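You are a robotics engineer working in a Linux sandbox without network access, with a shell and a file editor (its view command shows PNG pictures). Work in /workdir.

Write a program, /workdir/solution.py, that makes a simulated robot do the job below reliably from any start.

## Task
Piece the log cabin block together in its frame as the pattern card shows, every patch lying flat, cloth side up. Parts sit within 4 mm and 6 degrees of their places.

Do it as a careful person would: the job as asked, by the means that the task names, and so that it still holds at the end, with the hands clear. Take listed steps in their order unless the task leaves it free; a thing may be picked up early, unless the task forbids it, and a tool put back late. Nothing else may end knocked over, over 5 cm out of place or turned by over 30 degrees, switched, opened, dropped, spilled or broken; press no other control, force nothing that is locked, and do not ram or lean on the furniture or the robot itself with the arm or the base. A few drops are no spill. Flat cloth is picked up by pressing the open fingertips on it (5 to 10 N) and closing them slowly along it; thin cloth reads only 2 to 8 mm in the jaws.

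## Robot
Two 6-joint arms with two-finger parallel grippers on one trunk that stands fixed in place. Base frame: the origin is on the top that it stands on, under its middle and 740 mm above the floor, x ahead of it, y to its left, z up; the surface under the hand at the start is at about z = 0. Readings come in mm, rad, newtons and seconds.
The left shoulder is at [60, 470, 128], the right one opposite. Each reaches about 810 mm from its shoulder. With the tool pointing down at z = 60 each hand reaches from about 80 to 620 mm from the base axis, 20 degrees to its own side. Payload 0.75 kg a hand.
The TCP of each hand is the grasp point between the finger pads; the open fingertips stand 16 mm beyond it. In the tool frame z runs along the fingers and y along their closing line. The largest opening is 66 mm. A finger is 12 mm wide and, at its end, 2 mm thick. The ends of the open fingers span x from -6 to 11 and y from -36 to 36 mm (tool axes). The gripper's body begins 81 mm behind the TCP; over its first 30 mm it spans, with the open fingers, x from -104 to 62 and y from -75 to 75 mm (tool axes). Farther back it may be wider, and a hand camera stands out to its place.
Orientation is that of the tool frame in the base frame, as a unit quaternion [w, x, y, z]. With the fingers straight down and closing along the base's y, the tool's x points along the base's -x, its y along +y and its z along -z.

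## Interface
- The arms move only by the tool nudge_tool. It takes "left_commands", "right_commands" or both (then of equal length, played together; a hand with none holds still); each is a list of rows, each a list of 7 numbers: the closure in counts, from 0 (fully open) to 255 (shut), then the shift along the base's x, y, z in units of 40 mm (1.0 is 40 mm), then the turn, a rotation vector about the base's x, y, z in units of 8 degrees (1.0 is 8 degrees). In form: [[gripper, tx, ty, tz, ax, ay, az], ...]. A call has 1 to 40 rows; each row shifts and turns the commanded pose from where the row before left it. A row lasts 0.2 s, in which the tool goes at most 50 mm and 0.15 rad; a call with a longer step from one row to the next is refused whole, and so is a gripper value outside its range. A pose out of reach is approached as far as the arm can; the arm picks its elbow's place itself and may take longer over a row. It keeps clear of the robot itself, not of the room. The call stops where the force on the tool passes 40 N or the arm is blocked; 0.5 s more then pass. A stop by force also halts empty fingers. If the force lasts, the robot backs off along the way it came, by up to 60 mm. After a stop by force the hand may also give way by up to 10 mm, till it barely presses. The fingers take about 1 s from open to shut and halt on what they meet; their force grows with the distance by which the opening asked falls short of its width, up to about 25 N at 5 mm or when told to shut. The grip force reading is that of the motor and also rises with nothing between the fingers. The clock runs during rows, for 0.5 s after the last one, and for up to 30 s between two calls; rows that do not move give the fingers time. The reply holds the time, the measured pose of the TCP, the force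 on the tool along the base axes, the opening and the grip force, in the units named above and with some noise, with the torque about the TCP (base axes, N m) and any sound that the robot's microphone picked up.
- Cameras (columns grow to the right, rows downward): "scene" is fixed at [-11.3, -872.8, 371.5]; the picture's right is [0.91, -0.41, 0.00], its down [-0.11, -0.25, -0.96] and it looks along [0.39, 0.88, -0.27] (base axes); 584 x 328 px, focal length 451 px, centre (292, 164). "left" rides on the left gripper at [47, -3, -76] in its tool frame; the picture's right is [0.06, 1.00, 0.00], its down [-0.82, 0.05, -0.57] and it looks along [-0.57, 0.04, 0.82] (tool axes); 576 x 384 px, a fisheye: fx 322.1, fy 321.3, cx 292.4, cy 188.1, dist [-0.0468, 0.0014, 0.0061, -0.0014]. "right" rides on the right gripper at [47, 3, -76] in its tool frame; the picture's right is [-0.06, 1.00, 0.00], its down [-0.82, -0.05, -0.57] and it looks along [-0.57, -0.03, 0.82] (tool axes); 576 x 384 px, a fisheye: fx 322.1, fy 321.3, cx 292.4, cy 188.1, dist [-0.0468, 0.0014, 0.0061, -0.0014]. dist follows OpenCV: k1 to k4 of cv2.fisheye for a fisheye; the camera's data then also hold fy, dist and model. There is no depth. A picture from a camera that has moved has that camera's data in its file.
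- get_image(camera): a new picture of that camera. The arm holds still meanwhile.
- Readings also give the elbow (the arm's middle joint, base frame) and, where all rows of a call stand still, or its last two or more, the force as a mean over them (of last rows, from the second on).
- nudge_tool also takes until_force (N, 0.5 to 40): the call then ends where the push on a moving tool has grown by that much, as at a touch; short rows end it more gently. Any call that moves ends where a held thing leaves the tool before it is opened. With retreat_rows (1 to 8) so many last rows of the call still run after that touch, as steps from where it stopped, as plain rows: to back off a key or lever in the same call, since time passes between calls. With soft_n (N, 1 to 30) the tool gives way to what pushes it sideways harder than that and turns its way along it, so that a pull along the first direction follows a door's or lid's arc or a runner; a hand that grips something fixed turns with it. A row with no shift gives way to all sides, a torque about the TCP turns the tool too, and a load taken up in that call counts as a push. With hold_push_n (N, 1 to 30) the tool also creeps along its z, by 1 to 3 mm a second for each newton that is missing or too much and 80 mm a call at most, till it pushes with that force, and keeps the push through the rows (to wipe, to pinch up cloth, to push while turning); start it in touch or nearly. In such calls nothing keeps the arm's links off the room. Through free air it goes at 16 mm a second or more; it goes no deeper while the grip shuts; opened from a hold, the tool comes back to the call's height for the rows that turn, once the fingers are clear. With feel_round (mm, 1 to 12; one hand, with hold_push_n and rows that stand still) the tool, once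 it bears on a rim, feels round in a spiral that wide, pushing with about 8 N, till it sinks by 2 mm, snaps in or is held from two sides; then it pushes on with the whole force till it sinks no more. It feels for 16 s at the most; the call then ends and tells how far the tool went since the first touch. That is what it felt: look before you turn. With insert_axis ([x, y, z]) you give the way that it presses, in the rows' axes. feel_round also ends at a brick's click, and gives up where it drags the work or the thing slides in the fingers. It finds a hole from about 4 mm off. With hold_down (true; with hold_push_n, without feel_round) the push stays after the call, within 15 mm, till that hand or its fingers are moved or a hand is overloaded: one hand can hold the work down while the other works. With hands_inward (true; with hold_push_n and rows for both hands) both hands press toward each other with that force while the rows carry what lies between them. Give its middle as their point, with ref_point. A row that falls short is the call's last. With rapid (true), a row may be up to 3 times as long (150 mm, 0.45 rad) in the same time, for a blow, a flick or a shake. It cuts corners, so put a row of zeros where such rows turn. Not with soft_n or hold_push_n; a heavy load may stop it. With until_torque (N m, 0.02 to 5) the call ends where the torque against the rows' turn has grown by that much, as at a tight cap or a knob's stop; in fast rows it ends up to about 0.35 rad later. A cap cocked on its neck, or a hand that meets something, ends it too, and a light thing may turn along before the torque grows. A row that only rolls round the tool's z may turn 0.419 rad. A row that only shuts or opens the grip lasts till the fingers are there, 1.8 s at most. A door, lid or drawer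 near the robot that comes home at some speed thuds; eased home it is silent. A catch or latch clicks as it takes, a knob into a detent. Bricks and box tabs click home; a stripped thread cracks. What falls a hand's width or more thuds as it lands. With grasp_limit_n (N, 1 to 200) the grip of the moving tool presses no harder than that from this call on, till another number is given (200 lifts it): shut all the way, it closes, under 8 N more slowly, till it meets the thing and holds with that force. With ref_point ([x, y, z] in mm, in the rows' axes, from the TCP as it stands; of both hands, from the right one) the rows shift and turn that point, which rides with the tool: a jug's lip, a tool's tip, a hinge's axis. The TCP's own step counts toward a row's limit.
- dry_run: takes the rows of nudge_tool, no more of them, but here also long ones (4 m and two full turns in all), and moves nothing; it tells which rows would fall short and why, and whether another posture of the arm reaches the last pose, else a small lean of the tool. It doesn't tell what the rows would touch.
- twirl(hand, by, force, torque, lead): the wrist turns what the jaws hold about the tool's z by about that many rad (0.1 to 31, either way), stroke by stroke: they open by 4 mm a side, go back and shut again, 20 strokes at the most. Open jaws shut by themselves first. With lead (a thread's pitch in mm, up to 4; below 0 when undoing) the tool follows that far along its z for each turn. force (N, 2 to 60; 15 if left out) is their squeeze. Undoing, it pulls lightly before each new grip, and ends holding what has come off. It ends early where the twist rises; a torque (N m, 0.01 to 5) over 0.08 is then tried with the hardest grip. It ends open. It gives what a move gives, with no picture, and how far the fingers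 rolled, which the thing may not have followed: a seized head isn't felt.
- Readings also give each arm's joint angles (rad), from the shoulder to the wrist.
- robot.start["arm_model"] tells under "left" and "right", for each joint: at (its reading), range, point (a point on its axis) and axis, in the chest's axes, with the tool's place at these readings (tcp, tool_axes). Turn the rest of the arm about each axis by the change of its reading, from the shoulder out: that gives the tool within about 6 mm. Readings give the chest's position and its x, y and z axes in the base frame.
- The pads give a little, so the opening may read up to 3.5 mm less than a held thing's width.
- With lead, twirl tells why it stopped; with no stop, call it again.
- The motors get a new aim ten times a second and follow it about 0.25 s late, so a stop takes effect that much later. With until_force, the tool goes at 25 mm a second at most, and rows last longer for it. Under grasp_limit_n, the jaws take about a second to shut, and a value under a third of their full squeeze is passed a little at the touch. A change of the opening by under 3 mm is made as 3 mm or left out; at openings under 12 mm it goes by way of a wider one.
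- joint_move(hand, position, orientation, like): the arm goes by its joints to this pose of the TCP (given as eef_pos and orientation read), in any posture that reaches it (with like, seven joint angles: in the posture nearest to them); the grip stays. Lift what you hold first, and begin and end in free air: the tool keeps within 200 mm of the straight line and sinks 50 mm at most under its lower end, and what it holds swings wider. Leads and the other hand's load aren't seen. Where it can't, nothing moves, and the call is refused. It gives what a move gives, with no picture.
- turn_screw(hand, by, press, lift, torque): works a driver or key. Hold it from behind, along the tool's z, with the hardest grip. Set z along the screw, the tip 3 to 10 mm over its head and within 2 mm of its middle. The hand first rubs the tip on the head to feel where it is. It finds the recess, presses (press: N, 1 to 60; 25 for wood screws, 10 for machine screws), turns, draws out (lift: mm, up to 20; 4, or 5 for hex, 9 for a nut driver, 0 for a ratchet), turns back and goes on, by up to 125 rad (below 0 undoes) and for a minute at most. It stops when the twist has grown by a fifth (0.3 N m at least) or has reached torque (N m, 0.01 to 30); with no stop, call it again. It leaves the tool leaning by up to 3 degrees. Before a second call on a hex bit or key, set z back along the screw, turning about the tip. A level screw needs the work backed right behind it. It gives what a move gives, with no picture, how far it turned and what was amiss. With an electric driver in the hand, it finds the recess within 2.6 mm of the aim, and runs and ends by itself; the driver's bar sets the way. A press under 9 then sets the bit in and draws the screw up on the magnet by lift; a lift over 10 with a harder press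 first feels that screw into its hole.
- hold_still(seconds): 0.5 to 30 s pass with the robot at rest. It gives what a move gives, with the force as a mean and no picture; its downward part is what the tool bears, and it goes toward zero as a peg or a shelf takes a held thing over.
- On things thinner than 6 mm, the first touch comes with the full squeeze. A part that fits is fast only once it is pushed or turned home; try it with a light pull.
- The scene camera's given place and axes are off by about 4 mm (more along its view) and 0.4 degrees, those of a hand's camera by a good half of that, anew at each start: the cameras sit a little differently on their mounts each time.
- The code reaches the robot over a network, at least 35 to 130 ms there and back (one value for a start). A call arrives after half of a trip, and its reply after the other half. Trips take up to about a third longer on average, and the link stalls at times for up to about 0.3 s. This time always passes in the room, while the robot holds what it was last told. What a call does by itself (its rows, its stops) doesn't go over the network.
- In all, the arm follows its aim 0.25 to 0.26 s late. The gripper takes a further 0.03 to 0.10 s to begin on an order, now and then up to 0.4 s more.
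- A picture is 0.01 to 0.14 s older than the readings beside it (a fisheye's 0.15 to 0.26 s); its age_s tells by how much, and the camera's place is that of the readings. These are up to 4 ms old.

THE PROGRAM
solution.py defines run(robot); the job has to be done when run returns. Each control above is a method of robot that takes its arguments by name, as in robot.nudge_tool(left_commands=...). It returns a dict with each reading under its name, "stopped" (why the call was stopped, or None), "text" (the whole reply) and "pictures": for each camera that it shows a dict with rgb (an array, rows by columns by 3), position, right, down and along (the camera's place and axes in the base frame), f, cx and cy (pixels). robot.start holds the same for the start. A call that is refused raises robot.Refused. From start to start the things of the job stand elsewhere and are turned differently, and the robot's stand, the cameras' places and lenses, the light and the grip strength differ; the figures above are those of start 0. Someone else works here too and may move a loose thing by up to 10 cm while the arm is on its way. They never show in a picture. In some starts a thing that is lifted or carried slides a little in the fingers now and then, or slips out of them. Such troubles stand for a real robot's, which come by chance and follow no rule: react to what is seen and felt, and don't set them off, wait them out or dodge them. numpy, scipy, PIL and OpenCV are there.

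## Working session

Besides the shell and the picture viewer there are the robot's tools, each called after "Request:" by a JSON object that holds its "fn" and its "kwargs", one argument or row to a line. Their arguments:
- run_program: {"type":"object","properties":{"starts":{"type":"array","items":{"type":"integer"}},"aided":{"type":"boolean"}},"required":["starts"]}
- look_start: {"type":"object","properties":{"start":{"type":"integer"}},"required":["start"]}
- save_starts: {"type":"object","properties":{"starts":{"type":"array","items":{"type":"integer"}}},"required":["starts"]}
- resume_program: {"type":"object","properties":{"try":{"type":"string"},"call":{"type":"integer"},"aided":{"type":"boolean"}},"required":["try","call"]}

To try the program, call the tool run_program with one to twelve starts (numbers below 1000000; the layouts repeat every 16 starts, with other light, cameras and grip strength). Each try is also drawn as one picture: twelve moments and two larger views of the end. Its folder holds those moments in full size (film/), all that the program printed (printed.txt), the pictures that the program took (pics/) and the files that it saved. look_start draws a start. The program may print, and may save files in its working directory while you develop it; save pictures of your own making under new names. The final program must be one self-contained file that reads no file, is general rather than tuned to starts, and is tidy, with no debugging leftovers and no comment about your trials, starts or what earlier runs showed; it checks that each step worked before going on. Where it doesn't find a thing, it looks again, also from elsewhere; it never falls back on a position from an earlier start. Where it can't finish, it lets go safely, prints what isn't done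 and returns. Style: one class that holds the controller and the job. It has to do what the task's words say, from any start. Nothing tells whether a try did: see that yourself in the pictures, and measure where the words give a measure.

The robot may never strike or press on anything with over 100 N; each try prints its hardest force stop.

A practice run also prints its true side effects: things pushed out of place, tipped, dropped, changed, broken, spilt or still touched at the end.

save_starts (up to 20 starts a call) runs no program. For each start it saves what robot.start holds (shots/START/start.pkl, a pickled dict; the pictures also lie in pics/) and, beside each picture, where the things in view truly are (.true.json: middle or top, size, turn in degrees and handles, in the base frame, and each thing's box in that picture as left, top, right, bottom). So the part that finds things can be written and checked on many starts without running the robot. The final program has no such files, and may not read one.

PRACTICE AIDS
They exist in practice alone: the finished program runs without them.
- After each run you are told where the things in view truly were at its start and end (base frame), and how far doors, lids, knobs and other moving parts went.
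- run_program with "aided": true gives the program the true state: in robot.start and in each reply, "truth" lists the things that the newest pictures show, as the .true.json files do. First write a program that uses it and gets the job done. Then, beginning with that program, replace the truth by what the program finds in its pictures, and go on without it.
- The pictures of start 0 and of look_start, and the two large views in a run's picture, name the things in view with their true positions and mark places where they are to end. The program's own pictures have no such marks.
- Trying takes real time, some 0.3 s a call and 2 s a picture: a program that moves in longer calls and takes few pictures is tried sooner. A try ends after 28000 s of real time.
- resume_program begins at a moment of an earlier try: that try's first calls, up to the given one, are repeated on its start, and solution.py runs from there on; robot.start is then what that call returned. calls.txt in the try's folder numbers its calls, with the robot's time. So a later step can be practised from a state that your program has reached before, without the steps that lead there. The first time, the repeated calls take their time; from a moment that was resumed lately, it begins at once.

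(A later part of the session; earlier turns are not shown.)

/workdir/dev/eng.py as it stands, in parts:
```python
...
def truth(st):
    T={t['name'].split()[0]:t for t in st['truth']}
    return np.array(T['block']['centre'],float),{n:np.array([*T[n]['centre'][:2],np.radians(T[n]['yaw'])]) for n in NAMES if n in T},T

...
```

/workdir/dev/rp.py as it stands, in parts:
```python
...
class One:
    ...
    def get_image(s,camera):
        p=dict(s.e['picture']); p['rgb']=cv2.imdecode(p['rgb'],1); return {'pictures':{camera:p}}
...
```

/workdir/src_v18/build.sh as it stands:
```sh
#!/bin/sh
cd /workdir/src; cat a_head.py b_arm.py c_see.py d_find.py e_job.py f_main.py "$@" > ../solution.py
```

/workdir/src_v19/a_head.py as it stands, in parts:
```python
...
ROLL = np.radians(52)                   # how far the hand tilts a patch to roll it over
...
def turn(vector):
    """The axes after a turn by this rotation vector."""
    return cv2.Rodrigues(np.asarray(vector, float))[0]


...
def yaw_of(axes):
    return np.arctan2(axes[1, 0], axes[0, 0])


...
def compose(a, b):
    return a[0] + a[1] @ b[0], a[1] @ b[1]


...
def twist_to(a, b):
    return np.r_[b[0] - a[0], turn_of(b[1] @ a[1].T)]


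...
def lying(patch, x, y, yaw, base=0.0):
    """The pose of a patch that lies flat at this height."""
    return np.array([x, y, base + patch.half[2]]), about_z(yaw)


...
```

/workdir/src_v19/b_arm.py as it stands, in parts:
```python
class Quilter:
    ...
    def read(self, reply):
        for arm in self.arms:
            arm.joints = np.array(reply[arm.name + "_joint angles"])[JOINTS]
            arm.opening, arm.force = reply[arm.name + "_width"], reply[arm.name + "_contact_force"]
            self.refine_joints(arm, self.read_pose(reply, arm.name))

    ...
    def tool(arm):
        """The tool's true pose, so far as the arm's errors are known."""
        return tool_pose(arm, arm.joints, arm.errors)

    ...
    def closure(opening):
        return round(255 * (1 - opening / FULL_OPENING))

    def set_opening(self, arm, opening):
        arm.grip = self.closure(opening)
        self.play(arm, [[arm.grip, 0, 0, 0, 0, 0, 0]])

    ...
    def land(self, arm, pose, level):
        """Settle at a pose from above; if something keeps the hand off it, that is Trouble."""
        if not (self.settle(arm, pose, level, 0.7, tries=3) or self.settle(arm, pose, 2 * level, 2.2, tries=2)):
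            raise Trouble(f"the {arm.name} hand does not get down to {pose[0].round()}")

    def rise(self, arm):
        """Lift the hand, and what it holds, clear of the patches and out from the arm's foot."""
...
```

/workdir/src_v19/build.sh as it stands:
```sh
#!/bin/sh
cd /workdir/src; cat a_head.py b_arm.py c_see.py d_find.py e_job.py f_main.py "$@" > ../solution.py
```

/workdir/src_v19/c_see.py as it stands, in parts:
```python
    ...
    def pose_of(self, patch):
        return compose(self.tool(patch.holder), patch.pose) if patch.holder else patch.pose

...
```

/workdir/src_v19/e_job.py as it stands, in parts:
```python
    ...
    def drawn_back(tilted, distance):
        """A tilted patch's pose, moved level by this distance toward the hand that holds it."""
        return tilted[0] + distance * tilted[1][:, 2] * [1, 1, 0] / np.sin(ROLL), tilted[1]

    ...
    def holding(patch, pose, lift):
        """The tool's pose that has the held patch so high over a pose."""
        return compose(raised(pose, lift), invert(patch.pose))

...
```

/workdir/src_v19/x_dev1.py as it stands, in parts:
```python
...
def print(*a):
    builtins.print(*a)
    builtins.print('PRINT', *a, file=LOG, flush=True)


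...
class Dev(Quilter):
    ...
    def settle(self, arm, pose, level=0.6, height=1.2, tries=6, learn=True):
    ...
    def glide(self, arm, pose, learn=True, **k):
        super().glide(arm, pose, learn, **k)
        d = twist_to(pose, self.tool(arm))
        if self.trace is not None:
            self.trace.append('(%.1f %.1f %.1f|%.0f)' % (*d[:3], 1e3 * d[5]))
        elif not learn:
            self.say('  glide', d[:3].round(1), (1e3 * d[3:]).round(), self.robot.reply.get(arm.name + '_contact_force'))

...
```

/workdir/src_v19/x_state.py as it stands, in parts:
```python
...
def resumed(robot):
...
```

View /tmp/m.png

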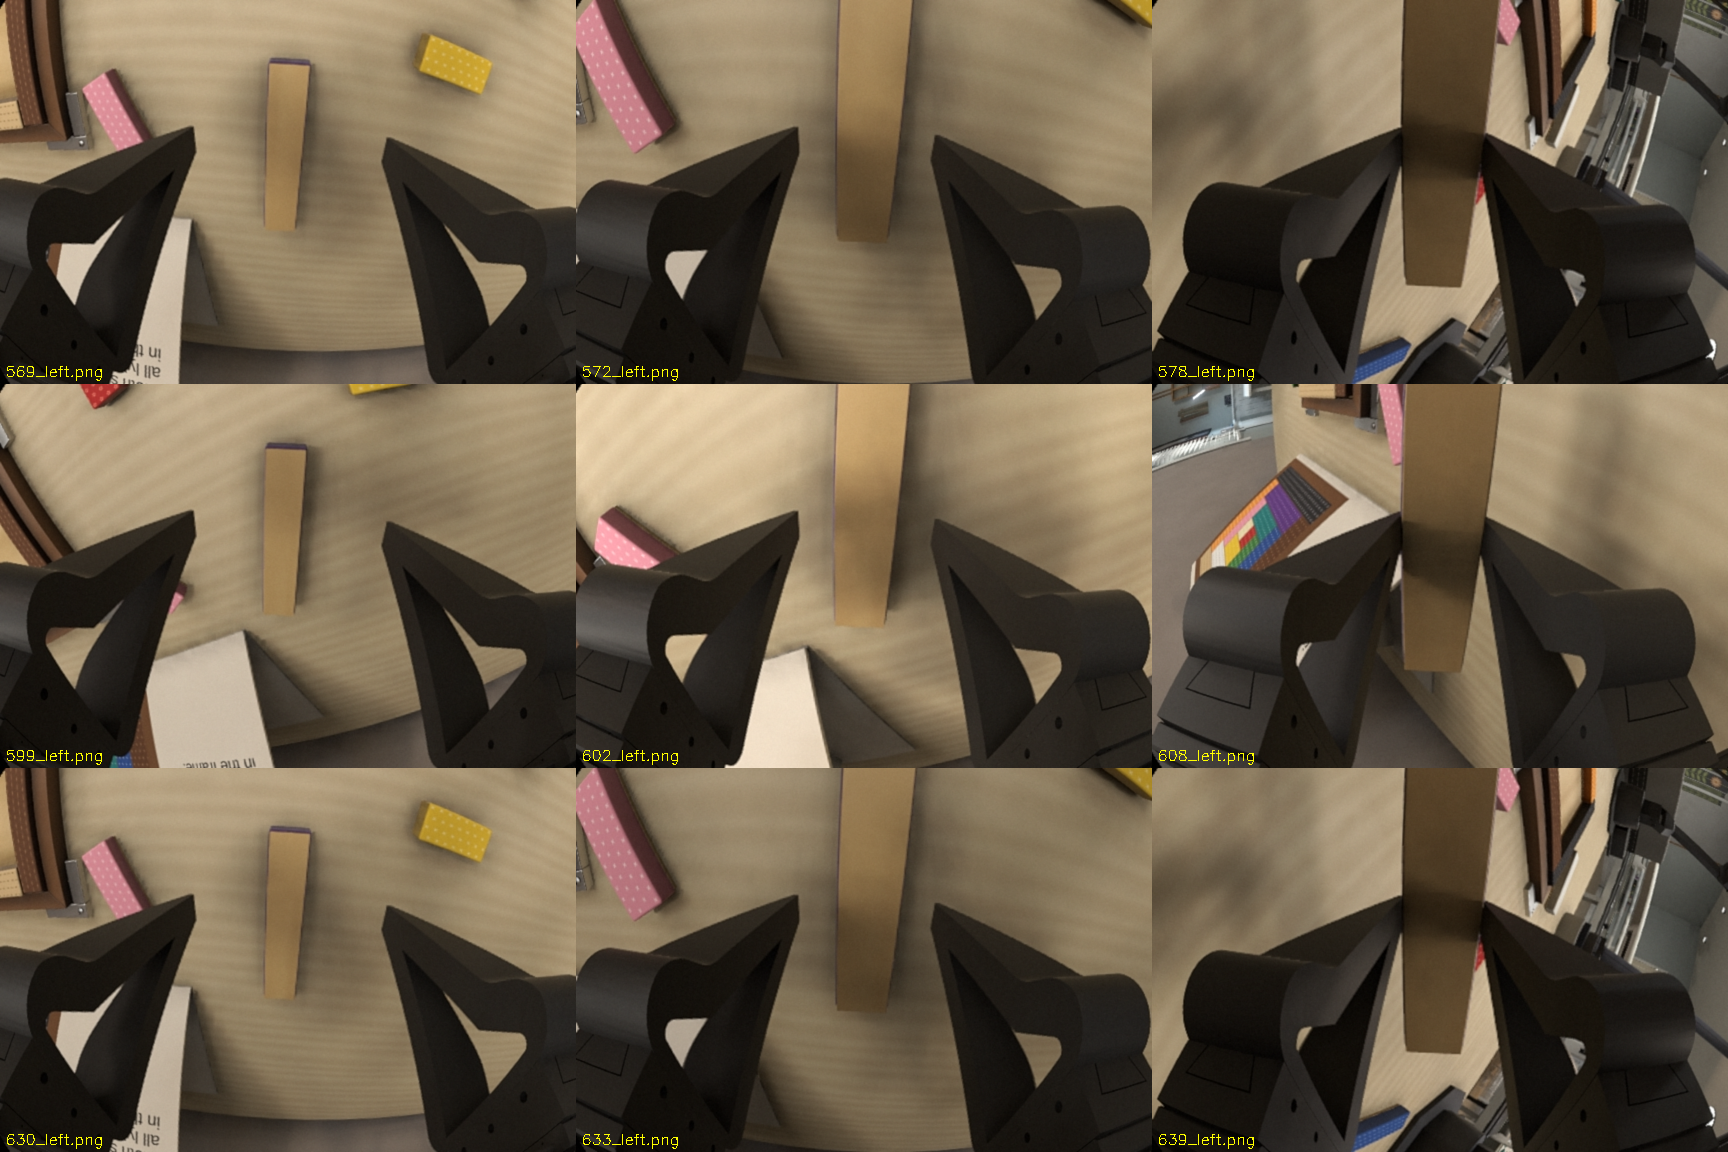

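```bash
cd /workdir; sed -n 1,135p src/a_head.py
```

```text
"""Piece a log cabin block together in its frame, as the pattern card shows.

Every picture of a hand camera is matched against a box model of the frame and
the patches. One Kalman filter learns from it where these lie and how each arm's
readings are off. The patches are laid from the outer round inward, each
measured in the hand, let into its slot and checked there.
Lengths are in mm, angles in rad, and a pose is a pair (position, axes).
"""
import itertools
import time
from contextlib import contextmanager, suppress
from functools import lru_cache
from types import SimpleNamespace

import cv2
import numpy as np
from scipy.ndimage import gaussian_filter1d
from scipy.spatial.transform import Rotation

# The block: each patch's length in cells and its colour relative to the table's.
PITCH, WIDTH, THICK, BACKING = 28.0, 27.0, 18.0, 3.0
CLOTHS = {
    "red": (1, (0.97, 0.36, 0.42)), "cream": (1, (1.27, 1.33, 1.36)),
    "yellow": (2, (1.20, 1.11, 0.48)), "green": (2, (0.46, 0.82, 0.60)),
    "teal": (3, (0.31, 0.78, 0.95)), "pink": (3, (1.23, 0.93, 1.22)),
    "white": (4, (1.31, 1.45, 1.72)), "blue": (4, (0.33, 0.52, 1.06)),
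    "purple": (5, (0.56, 0.41, 0.98)), "orange": (5, (1.30, 0.95, 0.57)),
    "beige": (6, (1.07, 1.01, 0.92)), "brown": (6, (0.60, 0.46, 0.43)),
    "black": (7, (0.33, 0.35, 0.43)),
}
TABLE_COLOUR, PAPER_COLOUR = (1.0, 1.0, 1.0), (1.38, 1.44, 1.62)
RIM_COLOUR, FLOOR_COLOUR, WOOD_COLOUR = (0.56, 0.46, 0.42), (0.96, 0.91, 0.80), (1.05, 0.98, 0.87)
SIDE_TONE, SHADE = 0.73, 0.68           # a box's sides are this much darker, and upright faces again
BEVEL = np.array([0.2, 0.15, 1.3])      # by this much a box looks smaller than it is
INNER, OUTER, FLOOR = 99.0, 117.0, 8.0  # the frame's half widths and its floor's height
BRACKET = (55.0, 140.0)                 # its corner brackets lie between these half widths
FOOT, FOOT_HEIGHT = 112.0, 85.0         # the hand has to stay out of this cylinder round an arm's foot
TABLE_REACH = 680.0                     # how far aside patches are sought
RARITY = {"cloth": 0.0, "wood": 0.15, "side": 0.2}  # what speaks against each face being up

# The card: half its size, its slope, and the middle and cell size of its drawing.
CARD_HALF, CARD_SLOPE = np.array([151.0, 210.0, 1.0]), np.radians(62)
DRAWING_AT, DRAWING_CELL = np.array([4.0, -72.0]), 34.4

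# The hand, in tool axes. Finger outlines are given from the pad's face outward.
FULL_OPENING = 65.9
TIP = np.array([4.0, 0.0, 15.7])
TIP_EDGES = np.array([[(12.8, 7.1, -1.4), (9.0, 0.85, 15.65)], [(9.0, 0, 15.65), (-1.1, 0, 15.65)],
                      [(-1.1, 0, 15.65), (-4.5, 0, -4.35)]])
FINGER = np.array([(9, 0, 16), (22, 25, -35), (29, 21, -48), (28, 27, -52), (20, 32, -56),
                   (0, 70, -60), (-40, 70, -70), (-40, 0, -70), (-14, 0, -50), (-1.1, 0, 16)])
HAND_BODY = np.array([*itertools.product((-22, 22), range(-77, 78, 22), (-72, -100)),     # the fingers' rail
                      *itertools.product(range(-108, -20, 21), (-24, 24), (-97, -142)),  # the bracket
                      *itertools.product((42, 62), (-10, 10), (-74, -97)),               # the camera
                      *itertools.product((-42, 0, 42), (-42, 0, 42), (-150, -200))], float)
FINGER_HULL = np.array([(-2, 3, 16), (10, 3, 16), (-14, 15, -17), (20, 15, -17), (-28, 27, -50), (28, 27, -50)])
CORNERS = np.array(list(itertools.product((-1, 1), repeat=3)))
AROUND = np.radians(range(0, 360, 30))
DOWN = np.diag([-1.0, 1.0, -1.0])
GAZES = np.array([(-0.47, 0, 0.883), (-0.26, 0, 0.966)])  # lines of sight between and before the fingertips

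# An arm: its joints among the readings, their give (rad per N m) and their friction (rad).
JOINTS = [0, 1, 3, 4, 5, 6]
GIVE = np.array([0, 2.2, 3.3, 20, 20, 0]) * 1e-3
FRICTION = np.array([2.8, 0.5, 0.5, 2.2, 3.5, 2.4]) * 1e-3
FRICTION_PER_LOAD = np.array([0, 1.8, 1.8, 0, 0, 0]) * 1e-3
STOP_SCATTER = np.array([1.5, 2.5, 4, 2.5, 4, 3]) * 1e-3

# What the filter learns about an arm, and how far each figure may be off at first.
OFFSETS, MOUNT, BASE, LINKS, LOCAL = (slice(0, 6), slice(6, 12), slice(12, 18), slice(18, 20),
                                      slice(20, 26))
ARM_DOUBT = np.array([0.02, 0.02, 0.02, 0.04, 0.04, 0.05, 2, 2, 2.5, 0.005, 0.005, 0.005,
                      5, 4, 2, 0.007, 0.007, 0.002, 2, 2, 0.6, 0.6, 0.5, 0.002, 0.002, 0.002])
AS_READ = np.zeros(len(ARM_DOUBT))

GRAIN, SPAN = PITCH / 10, 320           # a picture laid out on a plane: pixel size and side
SWATCH = np.array(list(itertools.product(range(-7, 8), range(-7, 8), [0])))  # a piece of a patch's top
PRINT_RANGE = 330.0                     # from farther off, the cloth's print blurs away
GRIP_DEPTH = 8.0                        # how far the fingertips reach down a patch's sides
FINGER_ROOM = (7, 17, 0)                # what the fingers need round a patch that they put down
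ROLL = np.radians(52)                   # how far the hand tilts a patch to roll it over
CARRY_HEIGHT = 55.0                     # nothing travels lower than this
PRESS = 6.0                             # the force (N) on a patch that is drawn along
OUTWARD = (0.0, 1.5, 1.8, 1.3)          # each round lies this far out, to leave room in the middle
STATIONS = np.array([(x, side * y, THICK) for side in (-1, 1)
                     for x, y in ((480, 150), (500, 400), (320, 290), (220, 420), (170, 150))])

# How a patch may shift and turn, in its own axes and per mm of doubt: lying flat, and held.
RESTING = np.array([1, 1, 0.1, 0.002, 0.002, 0.03])
HELD = np.array([1, 0.2, 0.5, 0.005, 0.015, 0.005])


class Trouble(Exception):
    """A step did not work; the job may still go on in another way."""


@contextmanager
def reported():
    """Print a Trouble and go on."""
    try:
        yield
    except Trouble as trouble:
        print(trouble)


def by_cost(option):
    return option.cost


# ---------------------------------------------------------------- poses and boxes


def turn(vector):
    """The axes after a turn by this rotation vector."""
    return cv2.Rodrigues(np.asarray(vector, float))[0]


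def turn_of(axes):
    return Rotation.from_matrix(axes).as_rotvec()


def about_y(angle):
    c, s = np.cos(angle), np.sin(angle)
    return np.array([[c, 0, s], [0, 1, 0], [-s, 0, c]])


def about_z(angle):
    c, s = np.cos(angle), np.sin(angle)
    return np.array([[c, -s, 0], [s, c, 0], [0, 0, 1]])


def yaw_of(axes):
    return np.arctan2(axes[1, 0], axes[0, 0])
```

```bash
cd /workdir; sed -n '/def strain/,$p' src/b_arm.py | head -260
```

```text
    def strain(self, arm, pose, opening, room=6):
        """How awkward a pose is for the arm, if it can be had with this much room at all."""
        joints = joints_for(arm, raised(pose, 15))
        free = -np.inf if joints is None else self.room(arm, pose, opening)
        if free < room:
            return np.inf
        excess = [(0.75 + arm.crook - joints[2]) / 0.3, (abs(joints[3]) - 1.0) / 0.5, (0.8 - joints[4]) / 0.3,
                  (abs(joints[5]) - 2.5) / 0.4, (30 - free) / 15]
        return np.square(np.maximum(excess, 0)).sum() + 0.02 * abs(joints[5])

    @staticmethod
    def within_reach(arm, pose, stray=150):
        """Joints for this pose, or for the nearest one toward the arm's easy reach."""
        outward = np.r_[pose[0][:2] - arm.shoulder[:2], 0]
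        outward *= np.sign(np.linalg.norm(outward) - 350) / np.linalg.norm(outward)
        for pull in range(0, stray, 4):
            joints = joints_for(arm, (pose[0] - pull * outward, pose[1]))
            if joints is not None:
                return joints
        raise Trouble(f"the {arm.name} arm cannot reach {pose[0].round()}")

    def glide(self, arm, pose, learn=True, stray=14):
        """A short, nearly straight move."""
        goal = self.within_reach(arm, pose, stray)
        count = 2 + int(np.linalg.norm(pose[0] - self.tool(arm)[0]) / 12)
        count = max(count, int(np.abs(goal - arm.joints).max() / 0.08))
        self.follow(arm, np.linspace(arm.joints, goal, count + 1)[1:], learn)

    def settle(self, arm, pose, level=0.6, height=1.2, tries=6, learn=True):
        """Glide till the fingertips and what they hold are within these margins of the pose."""
        points = carry(arm.load.pose, corners(arm.load.half)) if arm.load else TIP[None]
        for attempt in range(tries + 1):
            miss = carry(pose, points) - carry(self.tool(arm), points)
            if np.abs(miss[:, :2]).max() < level and abs(miss[:, 2].mean()) < height:
                return True
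            if attempt < tries:
                self.glide(arm, pose, learn)
        return False

    def land(self, arm, pose, level):
        """Settle at a pose from above; if something keeps the hand off it, that is Trouble."""
        if not (self.settle(arm, pose, level, 0.7, tries=3) or self.settle(arm, pose, 2 * level, 2.2, tries=2)):
            raise Trouble(f"the {arm.name} hand does not get down to {pose[0].round()}")

    def rise(self, arm):
        """Lift the hand, and what it holds, clear of the patches and out from the arm's foot."""
        tool = self.tool(arm)
        points = carry(tool, self.hull(arm, arm.opening))
        lift = CARRY_HEIGHT - points[:, 2].min()
        if lift > 10:
            nearest = min((points - arm.shoulder)[points[:, 2] < CARRY_HEIGHT, :2], key=np.linalg.norm)
            outward = nearest * max(0, (FOOT + 6) / np.linalg.norm(nearest) - 1)
            self.glide(arm, shifted(tool, np.r_[outward, lift, 0, 0, 0]), stray=150)

    def route(self, arm, goal):
        """A way to the goal's joints that is no lower than its ends, with a detour where room is short."""
        hull, ends = self.hull(arm, arm.opening), [self.tool(arm), tool_pose(arm, goal, arm.errors)]
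        lows = [carry(end, hull)[:, 2].min() for end in ends]
        distance, angle = np.linalg.norm(twist_to(*ends).reshape(2, 3), axis=1)
        stride, angle = 22 if arm.load else 30, max(angle, np.abs(goal - arm.joints).max())
        swing = max(distance, stride * angle / 0.1, 1)
        needed = min(15, *(self.room(arm, end, arm.opening) - 2 for end in ends))
        for detour, bearing in [(0, 0), *itertools.product(range(30, 300, 30), np.radians((180, 90, -90, 0)))]:
            legs = np.cumsum([0, detour, swing, detour])
            count = 3 + int(legs[-1] / stride)
            speeds = np.minimum(np.minimum(np.arange(1, count + 1), np.arange(count, 0, -1)), 3)
            path = []
            with suppress(Trouble):
                for gone in legs[-1] * np.cumsum(speeds)[:-1] / speeds.sum():
                    t, out = np.interp(gone, legs, (0, 0, 1, 1)), np.interp(gone, legs, (0, detour, detour, 0))
                    position, axes = tool_pose(arm, arm.joints + t * (goal - arm.joints), arm.errors)
                    low = carry((position, axes), hull)[:, 2].min()
                    position[2] += max(0, np.interp(t, (0, 1), lows) - low)
                    aside = about_z(bearing + np.arctan2(*(position - arm.shoulder)[1::-1]))[:, 0]
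                    path.append(self.within_reach(arm, (position + out * aside, axes)))
                if all(self.room(arm, tool_pose(arm, joints, arm.errors), arm.opening) > needed for joints in path):
                    return path + [goal]
        raise Trouble(f"the {arm.name} arm finds no free way")

    def travel(self, arm, goal):
        """Swing to the goal's joints, high over the patches and clear of the card."""
        self.rise(arm)
        self.follow(arm, self.route(arm, goal))
        position = tool_pose(arm, goal, arm.errors)[0]
        if np.linalg.norm(self.tool(arm)[0] - position) > 20:
            self.aim_afresh(arm)
            raise Trouble(f"the {arm.name} arm fell short of {position.round()}")

    def park(self, arm):
        """Fold the arm back on its own side, high over the table."""
        position = arm.shoulder + [240, 0, 130]
        if np.linalg.norm(self.tool(arm)[0] - position) > 40:
            self.travel(arm, self.within_reach(arm, (position, tool_axes(0, 0))))

    def take_turn(self, arm):
        """Make room for one arm to work."""
        for other in self.arms:
            if other is not arm:
                self.park(other)
        self.active = arm
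```

```bash
cd /workdir; for f in runs/0[2-4]*/say.txt; do r=$(grep '==== ROLL' $f | awk '{print $5"-"$6}' | tr '\n' ' '); [ -n "$r" ] && echo "$(basename $(dirname $f)): $r"; done
```

```text
023_start27: purple-wood purple-side white-wood white-side 
024_start32: brown-wood brown-wood brown-wood brown-wood brown-wood brown-side brown-side 
029_start38: black-side black-side teal-wood teal-side 
034_start76: brown-side white-wood white-side 
035_start93: purple-wood purple-wood purple-wood purple-wood purple-wood purple-wood purple-side 
038_start105: blue-side blue-wood blue-wood blue-side teal-wood teal-side teal-side 
038_start94: blue-wood blue-wood blue-wood blue-side 
041_start109: yellow-side 
041_start115: orange-side 
044_start128: brown-wood brown-wood brown-wood brown-wood brown-wood brown-wood brown-side 
044_start134: pink-wood pink-wood pink-wood pink-wood pink-side 
046_start302: white-side 
```

```bash
cd /workdir; awk '/==== ROLL/{c++} c>=1 && c<=7' runs/044_start128/say.txt | grep -E 'ROLL|glide|WATCH|settle|FOUND|MEASURED' | cut -c1-190 | head -64; cat dev/mkstate.py; sed -n '/def set_opening/,/^$/p;/def follow/,/^$/p;/def hull/,/^$/p;/def room/,/^$/p' src/b_arm.py
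```

```text
[290 #127] ==== ROLL brown wood None 0.8s
[301 #133]   settle True (0.2 -0.5 -1.8|4) (-0.0 -1.1 0.8|-2) (-0.1 -0.8 0.7|-2)
[302 #134]   glide [ 0.4 -0.1  4.3] [-3. -1. -0.] [0.2, 4.6, 13.1]
[303 #135]   glide [-3.1 -4.3  5. ] [-15.   2.  -3.] [0.2, -5.4, 3.7]
[304 #136]   glide [-2.8 -3.3  5. ] [-19.  -0.  -7.] [0.4, -5.3, 3.0]
[306 #137]   glide [0.1 0.2 0.1] [-4. -2.  0.] [0.5, -0.3, -0.9]
[316 #141] MEASURED brown wood est [128.7  23.3   9. ] yaw 91.8 tilt 0.0 | true [128.0, 22.0, 9.0] -89.0 tilt 180 err [ 0.7  1.3 -0. ]
[316 #141] ==== ROLL brown wood ('right', np.float64(5.0), array([ 250., -251.,   16.]), np.float64(0.0)) 0.7s
[340 #149]   settle True (-0.1 -1.5 -0.8|1)
[341 #150]   settle True (0.0 -0.2 -0.6|2)
[349 #154] WATCH brown wood est [ 251.6 -248.4   71.5] yaw -0.8 tilt 52.5 held [13.9  0.1 20.5] | true [246.0, -249.0, 71.0] 177.0 tilt 128 err [5.6 0.6 0.5]
[352 #156]   settle True (-0.5 1.0 2.0|-3) (-0.2 -1.2 -0.0|-4)
[354 #158]   settle True (0.2 -0.1 0.9|-8) (-0.0 0.1 0.1|-7)
[355 #159]   glide [0.4 1.2 2.6] [ 9.  5. -8.] [0.4, -0.2, 13.3]
[359 #161]   glide [-0.2 -0.3  0.7] [ 4. -4.  9.] [3.2, 3.0, -1.0]
[360 #162]   glide [-0.2  0.7  0.6] [ 3. -4.  8.] [3.2, 0.9, -2.2]
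[403 #173] MEASURED brown wood est [ 248.1 -241.1    9. ] yaw -1.9 tilt 0.0 | true [245.0, -242.0, 9.0] 178.0 tilt 180 err [ 3.1  0.9 -0. ]
[403 #173] FOUND brown wood est [ 248.1 -241.1    9. ] yaw -1.9 tilt 0.0 | true [245.0, -242.0, 9.0] 178.0 tilt 180 err [ 3.1  0.9 -0. ]
[403 #173] ==== ROLL brown wood ('right', np.float64(0.3), array([ 250., -313.,   16.]), np.float64(30.0)) 0.9s
[414 #179]   settle True (-0.1 0.1 0.4|1)
[415 #180]   settle True (0.4 -0.0 0.4|3)
[423 #184] WATCH brown wood est [ 250.7 -311.7   71.8] yaw 29.7 tilt 52.4 held [ 2.9 -0.  16.6] | true [246.0, -314.0, 73.0] -150.0 tilt 128 err [ 4.7  2.3 -1.2]
[425 #185]   settle True (-0.8 -1.2 0.3|0)
[426 #186]   settle True (-0.9 0.5 0.3|-4)
[427 #187]   glide [-1.9  0.5  1.2] [8. 5. 5.] [-2.9, -3.1, 9.9]
[431 #189]   glide [-3.3  1.9 -0.3] [ 9. 11.  5.] [-2.8, 1.0, 1.8]
[432 #190]   glide [-5.8  4.8 -0.4] [ 8. 16.  7.] [-4.3, 2.7, 3.6]
[477 #201] MEASURED brown wood est [ 241.9 -306.7    9. ] yaw 30.6 tilt 0.0 | true [239.0, -307.0, 9.0] -150.0 tilt 180 err [ 2.9  0.3 -0. ]
[477 #201] FOUND brown wood est [ 241.9 -306.7    9. ] yaw 30.6 tilt 0.0 | true [239.0, -307.0, 9.0] -150.0 tilt 180 err [ 2.9  0.3 -0. ]
[477 #201] ==== ROLL brown wood ('right', np.float64(0.1), array([ 250., -313.,   16.]), np.float64(30.0)) 1.0s
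[490 #207]   settle True (0.5 -0.2 0.2|-4)
[491 #208]   settle True (0.3 1.0 -0.2|1)
[498 #212] WATCH brown wood est [ 249.6 -313.4   69.5] yaw 29.6 tilt 52.4 held [ 3.4 -0.1 17.1] | true [245.0, -316.0, 70.0] -151.0 tilt 128 err [ 4.6  2.6 -0.5]
[500 #213]   settle True (-1.1 -0.2 1.6|3)
[500 #214]   settle True (-0.5 0.7 0.1|-1)
[502 #215]   glide [-0.9  0.6  1.3] [10. -2.  7.] [-3.1, -0.7, 7.7]
[505 #217]   glide [-3.4  0.1  0.3] [ 5. 12. -0.] [-2.1, 0.4, 0.1]
[506 #218]   glide [-2.1  0.5  0.3] [ 4. 14. -1.] [-2.3, 0.0, 0.5]
[550 #229] MEASURED brown wood est [ 242.7 -306.6    9. ] yaw 30.8 tilt 0.0 | true [239.0, -307.0, 9.0] -150.0 tilt 180 err [ 3.7  0.4 -0. ]
[550 #229] FOUND brown wood est [ 242.7 -306.6    9. ] yaw 30.8 tilt 0.0 | true [239.0, -307.0, 9.0] -150.0 tilt 180 err [ 3.7  0.4 -0. ]
[550 #229] ==== ROLL brown wood ('right', np.float64(0.1), array([ 250., -313.,   16.]), np.float64(30.0)) 0.9s
[562 #235]   settle True (1.4 0.5 0.4|2)
[563 #236]   settle True (1.1 1.2 -0.5|1)
[569 #240] WATCH brown wood est [ 250.1 -311.7   71. ] yaw 29.6 tilt 52.5 held [ 3.9 -0.1 16.5] | true [245.0, -314.0, 72.0] -151.0 tilt 128 err [ 5.1  2.3 -1. ]
[572 #241]   settle True (-1.1 -0.6 0.8|1)
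[573 #242]   settle True (-0.2 -0.2 -0.3|-3)
[574 #243]   glide [0.1 0.4 1.4] [ 9.  0. -2.] [0.5, -2.6, 9.9]
[577 #245]   glide [-2.9  0.3  0.4] [ 4. 12. -1.] [-2.6, -0.5, 0.8]
[578 #246]   glide [-3.3  0.3  0.3] [ 4. 14. -2.] [-3.1, 0.7, 1.3]
[622 #257] MEASURED brown wood est [ 243.2 -306.1    9. ] yaw 29.8 tilt 0.0 | true [240.0, -307.0, 9.0] -151.0 tilt 180 err [ 3.2  0.9 -0. ]
[622 #257] FOUND brown wood est [ 243.2 -306.1    9. ] yaw 29.8 tilt 0.0 | true [240.0, -307.0, 9.0] -151.0 tilt 180 err [ 3.2  0.9 -0. ]
[622 #257] ==== ROLL brown wood ('right', np.float64(0.1), array([ 250., -313.,   16.]), np.float64(30.0)) 1.0s
[634 #263]   settle True (0.4 -0.4 0.3|-2)
[636 #264]   settle True (0.9 0.8 0.3|3)
[642 #268] WATCH brown wood est [ 249.9 -312.3   71.2] yaw 29.3 tilt 52.4 held [ 3.7 -0.1 17.3] | true [245.0, -315.0, 72.0] -151.0 tilt 128 err [ 4.9  2.7 -0.8]
[644 #269]   settle True (-0.1 -0.3 0.7|4)
[646 #271]   settle True (0.2 0.9 -0.9|0) (0.1 -0.0 0.3|-4)
[647 #272]   glide [-0.7 -0.1  1.4] [ 6. -0.  2.] [-2.2, -2.2, 10.3]
[650 #274]   glide [-3.6  1.8  1.9] [ 9.  8. -2.] [-2.2, 0.3, 4.5]
[651 #275]   glide [-3.3  1.   0.9] [ 9. 12. -3.] [-2.8, 0.4, 3.8]
[703 #286] MEASURED brown side est [ 252.3 -323.    13.5] yaw 30.3 tilt 0.0 | true [249.0, -325.0, 14.0] -150.0 tilt 90 err [ 3.3  2.  -0.5]
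[703 #286] FOUND brown side est [ 252.3 -323.    13.5] yaw 30.3 tilt 0.0 | true [249.0, -325.0, 14.0] -150.0 tilt 90 err [ 3.3  2.  -0.5]
[703 #286] ==== ROLL brown side ('right', np.float64(0.1), array([ 250., -313.,   15.]), np.float64(30.0)) 1.0s
[716 #292]   settle True (1.1 0.9 -0.2|1)
"""mkstate.py run n -> src/x_state.py holding the controller's state after the look at call n"""
from rp import *
import base64,zlib
e=entry(sys.argv[1],int(sys.argv[2])); st=copy.deepcopy(e['state'])
if 'after' in e:
    for a,x in zip(st['arms'],e['after']['errors']): a.errors=x.copy()
    for b in [st['frame'],*st['patches']]: b.pose=e['after']['poses'][b.name]
lens={}
for x in load(sys.argv[1]):
    lens[x['arm']]={k:v for k,v in x['picture'].items() if k!='rgb'}
open('/workdir/src/x_state.py','w').write('''

import base64, zlib
def resumed(robot):
    st, lens = pickle.loads(zlib.decompress(base64.b64decode(%r)))
    q = Dev.__new__(Dev)
    q.__dict__.update(st)
    q.robot, q.record, q.idents = Spy(robot), [], []
    for a in q.arms:
        a.lens = dict(lens[a.name], rgb=np.zeros((384, 576, 3)))
        a.blind = q.finger_mask(a, FULL_OPENING)
    return q
'''%base64.b64encode(zlib.compress(pickle.dumps((st,lens)))))
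print(e['n'])
    def set_opening(self, arm, opening):
        arm.grip = self.closure(opening)
        self.play(arm, [[arm.grip, 0, 0, 0, 0, 0, 0]])

    def follow(self, arm, path, learn=True):
        """Go through joint positions, aiming past each by the joints' sag and friction."""
        rows, start, last, push = [], arm.joints, arm.joints, np.zeros(6)
        for joints in path:
            load = gravity_load(arm, joints)
            push = np.clip(push + (joints - last) / 0.0007, -1, 1)
            drag = push * (FRICTION + FRICTION_PER_LOAD * np.abs(load))
            order = joints - GIVE * load + drag * arm.friction
            aim = tool_pose(arm, order, AS_READ)
            step = twist_to(arm.aim, aim)
            count = 1 + int(max(np.linalg.norm(step[:3]) / 48, np.linalg.norm(step[3:]) / 0.145))
            rows += [[arm.grip, *(step / count / np.repeat([40, np.radians(8)], 3)).tolist()]] * count
            arm.aim, last = aim, joints
        self.play(arm, rows)
        if learn:
            stuck = (np.abs(push) == 1) & (np.abs(arm.joints - start) < 0.0004)
            self.learn_lag(arm, order, drag, arm.joints - last - 0.002 * push * stuck,
                           min(1.0, np.abs(last - start).max() / 0.5))

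    def hull(arm, opening):
        """Points round the hand and what it holds, in tool axes."""
        hand = hand_hull(round(opening))
        return np.vstack([hand, carry(arm.load.pose, corners(arm.load.half))]) if arm.load else hand

    def room(self, arm, pose, opening):
        """How far the hand at this pose keeps from the card, the trunk and the arms' feet."""
        points = carry(pose, self.hull(arm, opening))
        if self.card is None:
            to_card = 470 + 0.5 * points[:, 2] - points[:, 0]
        else:
            x, y, z = carry(invert(self.card), points).T
            to_card = np.max([np.abs(y) - CARD_HALF[1] - 15, x - CARD_HALF[0] - 15, z], axis=0)
        posts = np.array([(0, 0)] + [other.shoulder[:2] for other in self.arms])
        to_posts = np.linalg.norm(points[:, None, :2] - posts, axis=-1)
        to_feet = np.maximum(to_posts[:, 1:] - FOOT, points[:, 2:] - FOOT_HEIGHT)
        return min(to_card.min(), to_posts.min() - 55, to_feet.min())
```

```bash
cd /workdir/dev; python3 mkstate.py 044_start128 184; cat > ../src/x_run11.py <<'P'


def run(robot):
    q = resumed(robot)
    P = {p.name: p for p in q.patches}
    q.read(robot.start)
    patch = [p for p in q.patches if p.holder][0]
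    arm = patch.holder
    def show(what):
        q.robot.get_image(camera=arm.name)
        t = q.robot.truth[patch.name]
        d = twist_to(q.holding(held, pose, 0), q.tool(arm))[:3]
        print(what, 'hand u %.1f z %.1f' % (d @ u, d[2]), 'open', arm.opening, 'F', np.round([np.array(arm.force) @ u, arm.force[2]], 1), 'patch u %.1f z %.0f tilt %s' % ((np.array(t['centre']) - c0) @ u, t['centre'][2], 180 - t['tilt']))
    held = SimpleNamespace(pose=patch.pose)
    position, axes = q.pose_of(patch)
    tilt = turn([ROLL, 0, 0])
    side = np.sign(axes[2, 1])
    tilt = turn([side * ROLL, 0, 0])
    edge = (np.array([0, 0, np.abs(tilt[2]) @ patch.half - patch.half[2]]), tilt)
    pose = compose(lying(patch, *position[:2], yaw_of(axes)), edge)
    u = pose[1][:, 2] * [1, 1, 0] / np.sin(ROLL)
    q.robot.get_image(camera=arm.name)
    c0 = np.array(q.robot.truth[patch.name]['centre'])
    q.settle(arm, q.holding(patch, pose, 8), 3, 2, tries=3)
    q.land(arm, q.holding(patch, pose, 0), 3)
    show('landed')
    def go(d, z):
        q.glide(arm, q.holding(held, q.drawn_back(pose, d), z), learn=False)
        show('go %s %s' % (d, z))
    def op(w):
        patch.holder = arm.load = None
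        q.set_opening(arm, 27 + w)
        show('open %s' % w)
    exec(SCRIPT)
    q.rise(arm)
    show('risen')
P
cd ../src; echo "SCRIPT='go(0,-3); op(3); go(4,-3); go(8,-3); go(12,-3); go(24,-3)'" > x_script.py; ./build.sh x_dev1.py x_state.py x_script.py x_run11.py; sed -n 183,186p ../runs/044_start128/calls.txt
```

```text
184
183 423.1 s nudge_tool
184 423.4 s get_image
185 425.2 s nudge_tool
186 426.2 s nudge_tool
```

Request:
{"fn": "resume_program", "kwargs": {
  "try": "044_start128",
  "call": 184,
  "aided": true
}}

```text
start 128: the program ran to its end; ended at 436 s after 18 calls; force stops 0; side effects: none; picture: runs/047_start128/film.png
truly, at the start (base frame, mm): red patch square middle [516.0, -73.0, 9.0], turned -160.0 degrees; cream patch square middle [390.0, -148.0, 9.0], turned 84.0 degrees; yellow patch strip middle [220.0, 389.0, 9.0], turned 78.0 degrees; green patch strip middle [499.0, -381.0, 9.0], turned -113.0 degrees; teal patch strip middle [531.0, -273.0, 9.0], turned -98.0 degrees; pink patch strip middle [525.0, 365.0, 9.0], turned -39.0 degrees; white patch strip middle [439.0, -254.0, 9.0], turned 38.0 degrees; blue patch strip middle [372.0, 520.0, 9.0], turned -153.0 degrees; purple patch strip middle [531.0, 208.0, 9.0], turned 91.0 degrees; orange patch strip middle [256.0, -180.0, 9.0], turned -30.0 degrees; beige patch strip middle [363.0, 319.0, 9.0], turned -30.0 degrees; brown patch strip middle [269.0, -359.0, 9.0], turned 177.0 degrees; black patch strip middle [261.0, 176.0, 9.0], turned 2.0 degrees; block frame middle [360.0, 5.0, 9.0], turned -90.0 degrees; pattern card middle [676.0, 16.0, 133.0], turned -90.0 degrees
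truly, at the end (base frame, mm): red patch square middle [516.0, -73.0, 9.0], turned -160.0 degrees; cream patch square middle [390.0, -148.0, 9.0], turned 84.0 degrees; yellow patch strip middle [220.0, 389.0, 9.0], turned 78.0 degrees; green patch strip middle [499.0, -381.0, 9.0], turned -113.0 degrees; teal patch strip middle [531.0, -273.0, 9.0], turned -98.0 degrees; pink patch strip middle [525.0, 365.0, 9.0], turned -39.0 degrees; white patch strip middle [439.0, -254.0, 9.0], turned 38.0 degrees; blue patch strip middle [372.0, 520.0, 9.0], turned -153.0 degrees; purple patch strip middle [531.0, 208.0, 9.0], turned 91.0 degrees; orange patch strip middle [256.0, -180.0, 9.0], turned -29.0 degrees; beige patch strip middle [363.0, 319.0, 9.0], turned -30.0 degrees; brown patch strip middle [240.0, -305.0, 9.0], turned -150.0 degrees; black patch strip middle [275.0, 5.0, 17.0], turned -90.0 degrees; block frame middle [360.0, 4.0, 9.0], turned -90.0 degrees
landed hand u -0.3 z 0.4 open 25.9 F [-0.2  1.3] patch u -0.1 z 17 tilt 52
go 0 -3 hand u -0.8 z -1.7 open 25.9 F [3.3 7.3] patch u -0.5 z 15 tilt 52
open 3 hand u -1.2 z -1.3 open 30.0 F [-0.4  0.1] patch u -10.8 z 9 tilt 0
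go 4 -3 hand u 0.8 z -3.2 open 29.6 F [-2.3  3.4] patch u -10.8 z 9 tilt 0
go 8 -3 hand u 2.6 z -3.2 open 29.6 F [-4.6  2.8] patch u -10.8 z 9 tilt 0
go 12 -3 hand u 6.4 z -3.3 open 29.6 F [-2.   1.8] patch u -10.8 z 9 tilt 0
go 24 -3 hand u 21.6 z -3.0 open 30.0 F [-2.2  1. ] patch u -10.8 z 9 tilt 0
risen hand u 18.6 z 51.2 open 30.0 F [ 0.5 -2. ] patch u -10.8 z 9 tilt 0
```

```bash
cd /workdir/src; sed -n '/def play/,/^$/p;/def closure/,/^$/p;/def read/,/^$/p;/def aim_afresh/,/^$/p' b_arm.py; echo "SCRIPT='go(0,-1); op(2); go(4,-1); go(8,-1); go(12,-1); go(24,-1)'" > x_script.py; ./build.sh x_dev1.py x_state.py x_script.py x_run11.py
```

```text
    def read_pose(reply, name):
        axes = Rotation.from_quat(np.roll(reply[name + "_orientation"], -1)).as_matrix()
        return np.array(reply[name + "_eef_pos"], float), axes

    def read(self, reply):
        for arm in self.arms:
            arm.joints = np.array(reply[arm.name + "_joint angles"])[JOINTS]
            arm.opening, arm.force = reply[arm.name + "_width"], reply[arm.name + "_contact_force"]
            self.refine_joints(arm, self.read_pose(reply, arm.name))

    def aim_afresh(arm):
        """Take the commanded pose to be where the arm is, but for its sag."""
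        arm.aim = tool_pose(arm, arm.joints - GIVE * gravity_load(arm, arm.joints), AS_READ)
        arm.lag_doubt = np.diag([3, 3, 6, 0.01, 0.01, 0.01] + [0.25] * 6) ** 2

    def play(self, arm, rows):
        """Run rows of nudge_tool; a stop or a patch that leaves the fingers is raised as Trouble."""
        for first in range(0, len(rows), 40):
            try:
                reply = self.robot.nudge_tool(**{arm.name + "_commands": rows[first:first + 40]})
            except self.robot.Refused as refusal:
                raise Trouble(f"the {arm.name} arm's move is refused: {refusal}") from None
            self.read(reply)
            if reply["stopped"]:
                arm.aim = self.read_pose(reply, arm.name)
                arm.lag_doubt[:6, :6] += np.diag([3, 3, 4, 0.01, 0.01, 0.01]) ** 2
            if arm.load and arm.opening < THICK - 5:
                self.lose(arm.load, "slipped out of the fingers")
            if reply["stopped"]:
                raise Trouble(f"the {arm.name} arm {reply['stopped']}")

    def closure(opening):
        return round(255 * (1 - opening / FULL_OPENING))
```

Request:
{"fn": "resume_program", "kwargs": {
  "try": "044_start128",
  "call": 184,
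  "aided": true
}}

```text
start 128: the program ran to its end; ended at 436 s after 18 calls; force stops 0; side effects: none; picture: runs/048_start128/film.png
truly, at the start (base frame, mm): red patch square middle [516.0, -73.0, 9.0], turned -160.0 degrees; cream patch square middle [390.0, -148.0, 9.0], turned 84.0 degrees; yellow patch strip middle [220.0, 389.0, 9.0], turned 78.0 degrees; green patch strip middle [499.0, -381.0, 9.0], turned -113.0 degrees; teal patch strip middle [531.0, -273.0, 9.0], turned -98.0 degrees; pink patch strip middle [525.0, 365.0, 9.0], turned -39.0 degrees; white patch strip middle [439.0, -254.0, 9.0], turned 38.0 degrees; blue patch strip middle [372.0, 520.0, 9.0], turned -153.0 degrees; purple patch strip middle [531.0, 208.0, 9.0], turned 91.0 degrees; orange patch strip middle [256.0, -180.0, 9.0], turned -30.0 degrees; beige patch strip middle [363.0, 319.0, 9.0], turned -30.0 degrees; brown patch strip middle [269.0, -359.0, 9.0], turned 177.0 degrees; black patch strip middle [261.0, 176.0, 9.0], turned 2.0 degrees; block frame middle [360.0, 5.0, 9.0], turned -90.0 degrees; pattern card middle [676.0, 16.0, 133.0], turned -90.0 degrees
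truly, at the end (base frame, mm): red patch square middle [516.0, -73.0, 9.0], turned -160.0 degrees; cream patch square middle [390.0, -148.0, 9.0], turned 84.0 degrees; yellow patch strip middle [220.0, 389.0, 9.0], turned 78.0 degrees; green patch strip middle [499.0, -381.0, 9.0], turned -113.0 degrees; teal patch strip middle [531.0, -273.0, 9.0], turned -98.0 degrees; pink patch strip middle [525.0, 365.0, 9.0], turned -39.0 degrees; white patch strip middle [439.0, -254.0, 9.0], turned 38.0 degrees; blue patch strip middle [372.0, 520.0, 9.0], turned -153.0 degrees; purple patch strip middle [531.0, 208.0, 9.0], turned 91.0 degrees; orange patch strip middle [256.0, -180.0, 9.0], turned -29.0 degrees; beige patch strip middle [363.0, 319.0, 9.0], turned -30.0 degrees; brown patch strip middle [238.0, -304.0, 9.0], turned -151.0 degrees; black patch strip middle [275.0, 5.0, 17.0], turned -90.0 degrees; block frame middle [360.0, 4.0, 9.0], turned -90.0 degrees
landed hand u -0.4 z 0.5 open 25.9 F [0.5 0.9] patch u 0.4 z 17 tilt 52
go 0 -1 hand u -0.6 z -0.9 open 25.9 F [-1.4  1.7] patch u -0.5 z 16 tilt 52
open 2 hand u -1.2 z -1.4 open 28.9 F [-0.2  1.1] patch u -12.7 z 9 tilt 0
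go 4 -1 hand u 1.6 z -1.8 open 28.9 F [-1.8  0.4] patch u -12.7 z 9 tilt 0
go 8 -1 hand u 6.3 z -2.4 open 28.9 F [-1.2  1.3] patch u -12.7 z 9 tilt 0
go 12 -1 hand u 9.1 z -2.0 open 28.9 F [-0.7  0.7] patch u -12.7 z 9 tilt 0
go 24 -1 hand u 21.7 z -1.1 open 28.9 F [-1.7  0.7] patch u -12.7 z 9 tilt 0
risen hand u 19.0 z 50.5 open 28.9 F [ 0.2 -2.3] patch u -12.7 z 9 tilt 0
```

```bash
cd /workdir/src; cat > x_script.py <<'P'
SCRIPT='''
go(0,-1.5)
patch.holder = arm.load = None
arm.grip = q.closure(30)
go(48,-1.5)
'''
P
./build.sh x_dev1.py x_state.py x_script.py x_run11.py
```

```text
(no output)
```

Request:
{"fn": "resume_program", "kwargs": {
  "try": "044_start128",
  "call": 184,
  "aided": true
}}

```text
start 128: the program ran to its end; ended at 432 s after 11 calls; force stops 0; side effects: none; picture: runs/049_start128/film.png
truly, at the start (base frame, mm): red patch square middle [516.0, -73.0, 9.0], turned -160.0 degrees; cream patch square middle [390.0, -148.0, 9.0], turned 84.0 degrees; yellow patch strip middle [220.0, 389.0, 9.0], turned 78.0 degrees; green patch strip middle [499.0, -381.0, 9.0], turned -113.0 degrees; teal patch strip middle [531.0, -273.0, 9.0], turned -98.0 degrees; pink patch strip middle [525.0, 365.0, 9.0], turned -39.0 degrees; white patch strip middle [439.0, -254.0, 9.0], turned 38.0 degrees; blue patch strip middle [372.0, 520.0, 9.0], turned -153.0 degrees; purple patch strip middle [531.0, 208.0, 9.0], turned 91.0 degrees; orange patch strip middle [256.0, -180.0, 9.0], turned -30.0 degrees; beige patch strip middle [363.0, 319.0, 9.0], turned -30.0 degrees; brown patch strip middle [269.0, -359.0, 9.0], turned 177.0 degrees; black patch strip middle [261.0, 176.0, 9.0], turned 2.0 degrees; block frame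 middle [360.0, 5.0, 9.0], turned -90.0 degrees; pattern card middle [676.0, 16.0, 133.0], turned -90.0 degrees
truly, at the end (base frame, mm): red patch square middle [516.0, -73.0, 9.0], turned -160.0 degrees; cream patch square middle [390.0, -148.0, 9.0], turned 84.0 degrees; yellow patch strip middle [220.0, 389.0, 9.0], turned 78.0 degrees; green patch strip middle [499.0, -381.0, 9.0], turned -113.0 degrees; teal patch strip middle [531.0, -273.0, 9.0], turned -98.0 degrees; pink patch strip middle [525.0, 365.0, 9.0], turned -39.0 degrees; white patch strip middle [439.0, -254.0, 9.0], turned 38.0 degrees; blue patch strip middle [372.0, 520.0, 9.0], turned -153.0 degrees; purple patch strip middle [531.0, 208.0, 9.0], turned 91.0 degrees; orange patch strip middle [256.0, -180.0, 9.0], turned -29.0 degrees; beige patch strip middle [363.0, 319.0, 9.0], turned -30.0 degrees; brown patch strip middle [241.0, -305.0, 9.0], turned -151.0 degrees; black patch strip middle [275.0, 5.0, 17.0], turned -90.0 degrees; block frame middle [360.0, 4.0, 9.0], turned -90.0 degrees
landed hand u -0.9 z 0.0 open 25.9 F [0.2 1.3] patch u -1.4 z 17 tilt 52
go 0 -1.5 hand u -0.3 z -1.1 open 25.9 F [0.1 2. ] patch u 0.0 z 16 tilt 52
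go 48 -1.5 hand u 45.4 z -2.0 open 30.0 F [-1.6  0.6] patch u -10.3 z 9 tilt 0
risen hand u 43.5 z 52.3 open 30.0 F [-0.2 -2.2] patch u -10.3 z 9 tilt 0
```

```bash
cd /workdir/src; cat > x_script.py <<'P'
SCRIPT='''
go(0,-1.5)
patch.holder = arm.load = None
def play(arm, rows, q=q):
    for r in rows[2:]:
        r[0] = arm.grip = q.closure(30)
    print(len(rows))
    Dev.play(q, arm, rows)
q.play = play
go(48,-1.5)
'''
P
./build.sh x_dev1.py x_state.py x_script.py x_run11.py
```

```text
(no output)
```

Request:
{"fn": "resume_program", "kwargs": {
  "try": "044_start128",
  "call": 184,
  "aided": true
}}

```text
start 128: the program ran to its end; ended at 432 s after 11 calls; force stops 0; side effects: none; picture: runs/050_start128/film.png
truly, at the start (base frame, mm): red patch square middle [516.0, -73.0, 9.0], turned -160.0 degrees; cream patch square middle [390.0, -148.0, 9.0], turned 84.0 degrees; yellow patch strip middle [220.0, 389.0, 9.0], turned 78.0 degrees; green patch strip middle [499.0, -381.0, 9.0], turned -113.0 degrees; teal patch strip middle [531.0, -273.0, 9.0], turned -98.0 degrees; pink patch strip middle [525.0, 365.0, 9.0], turned -39.0 degrees; white patch strip middle [439.0, -254.0, 9.0], turned 38.0 degrees; blue patch strip middle [372.0, 520.0, 9.0], turned -153.0 degrees; purple patch strip middle [531.0, 208.0, 9.0], turned 91.0 degrees; orange patch strip middle [256.0, -180.0, 9.0], turned -30.0 degrees; beige patch strip middle [363.0, 319.0, 9.0], turned -30.0 degrees; brown patch strip middle [269.0, -359.0, 9.0], turned 177.0 degrees; black patch strip middle [261.0, 176.0, 9.0], turned 2.0 degrees; block frame middle [360.0, 5.0, 9.0], turned -90.0 degrees; pattern card middle [676.0, 16.0, 133.0], turned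 -90.0 degrees
truly, at the end (base frame, mm): red patch square middle [516.0, -73.0, 9.0], turned -160.0 degrees; cream patch square middle [390.0, -148.0, 9.0], turned 84.0 degrees; yellow patch strip middle [220.0, 389.0, 9.0], turned 78.0 degrees; green patch strip middle [499.0, -381.0, 9.0], turned -113.0 degrees; teal patch strip middle [531.0, -273.0, 9.0], turned -98.0 degrees; pink patch strip middle [525.0, 365.0, 9.0], turned -39.0 degrees; white patch strip middle [439.0, -254.0, 9.0], turned 38.0 degrees; blue patch strip middle [372.0, 520.0, 9.0], turned -153.0 degrees; purple patch strip middle [531.0, 208.0, 9.0], turned 91.0 degrees; orange patch strip middle [256.0, -180.0, 9.0], turned -29.0 degrees; beige patch strip middle [363.0, 319.0, 9.0], turned -30.0 degrees; brown patch strip middle [243.0, -310.0, 9.0], turned -150.0 degrees; black patch strip middle [275.0, 5.0, 17.0], turned -90.0 degrees; block frame middle [360.0, 4.0, 9.0], turned -90.0 degrees
landed hand u -0.9 z 0.0 open 25.9 F [0.2 1.3] patch u -1.4 z 17 tilt 52
go 0 -1.5 hand u -0.3 z -1.1 open 25.9 F [0.1 2. ] patch u 0.0 z 16 tilt 52
6
go 48 -1.5 hand u 45.3 z -3.1 open 30.0 F [-1.6  0.6] patch u -5.0 z 9 tilt 0
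6
risen hand u 43.6 z 51.2 open 30.0 F [-0.1 -2.2] patch u -5.0 z 9 tilt 0
```

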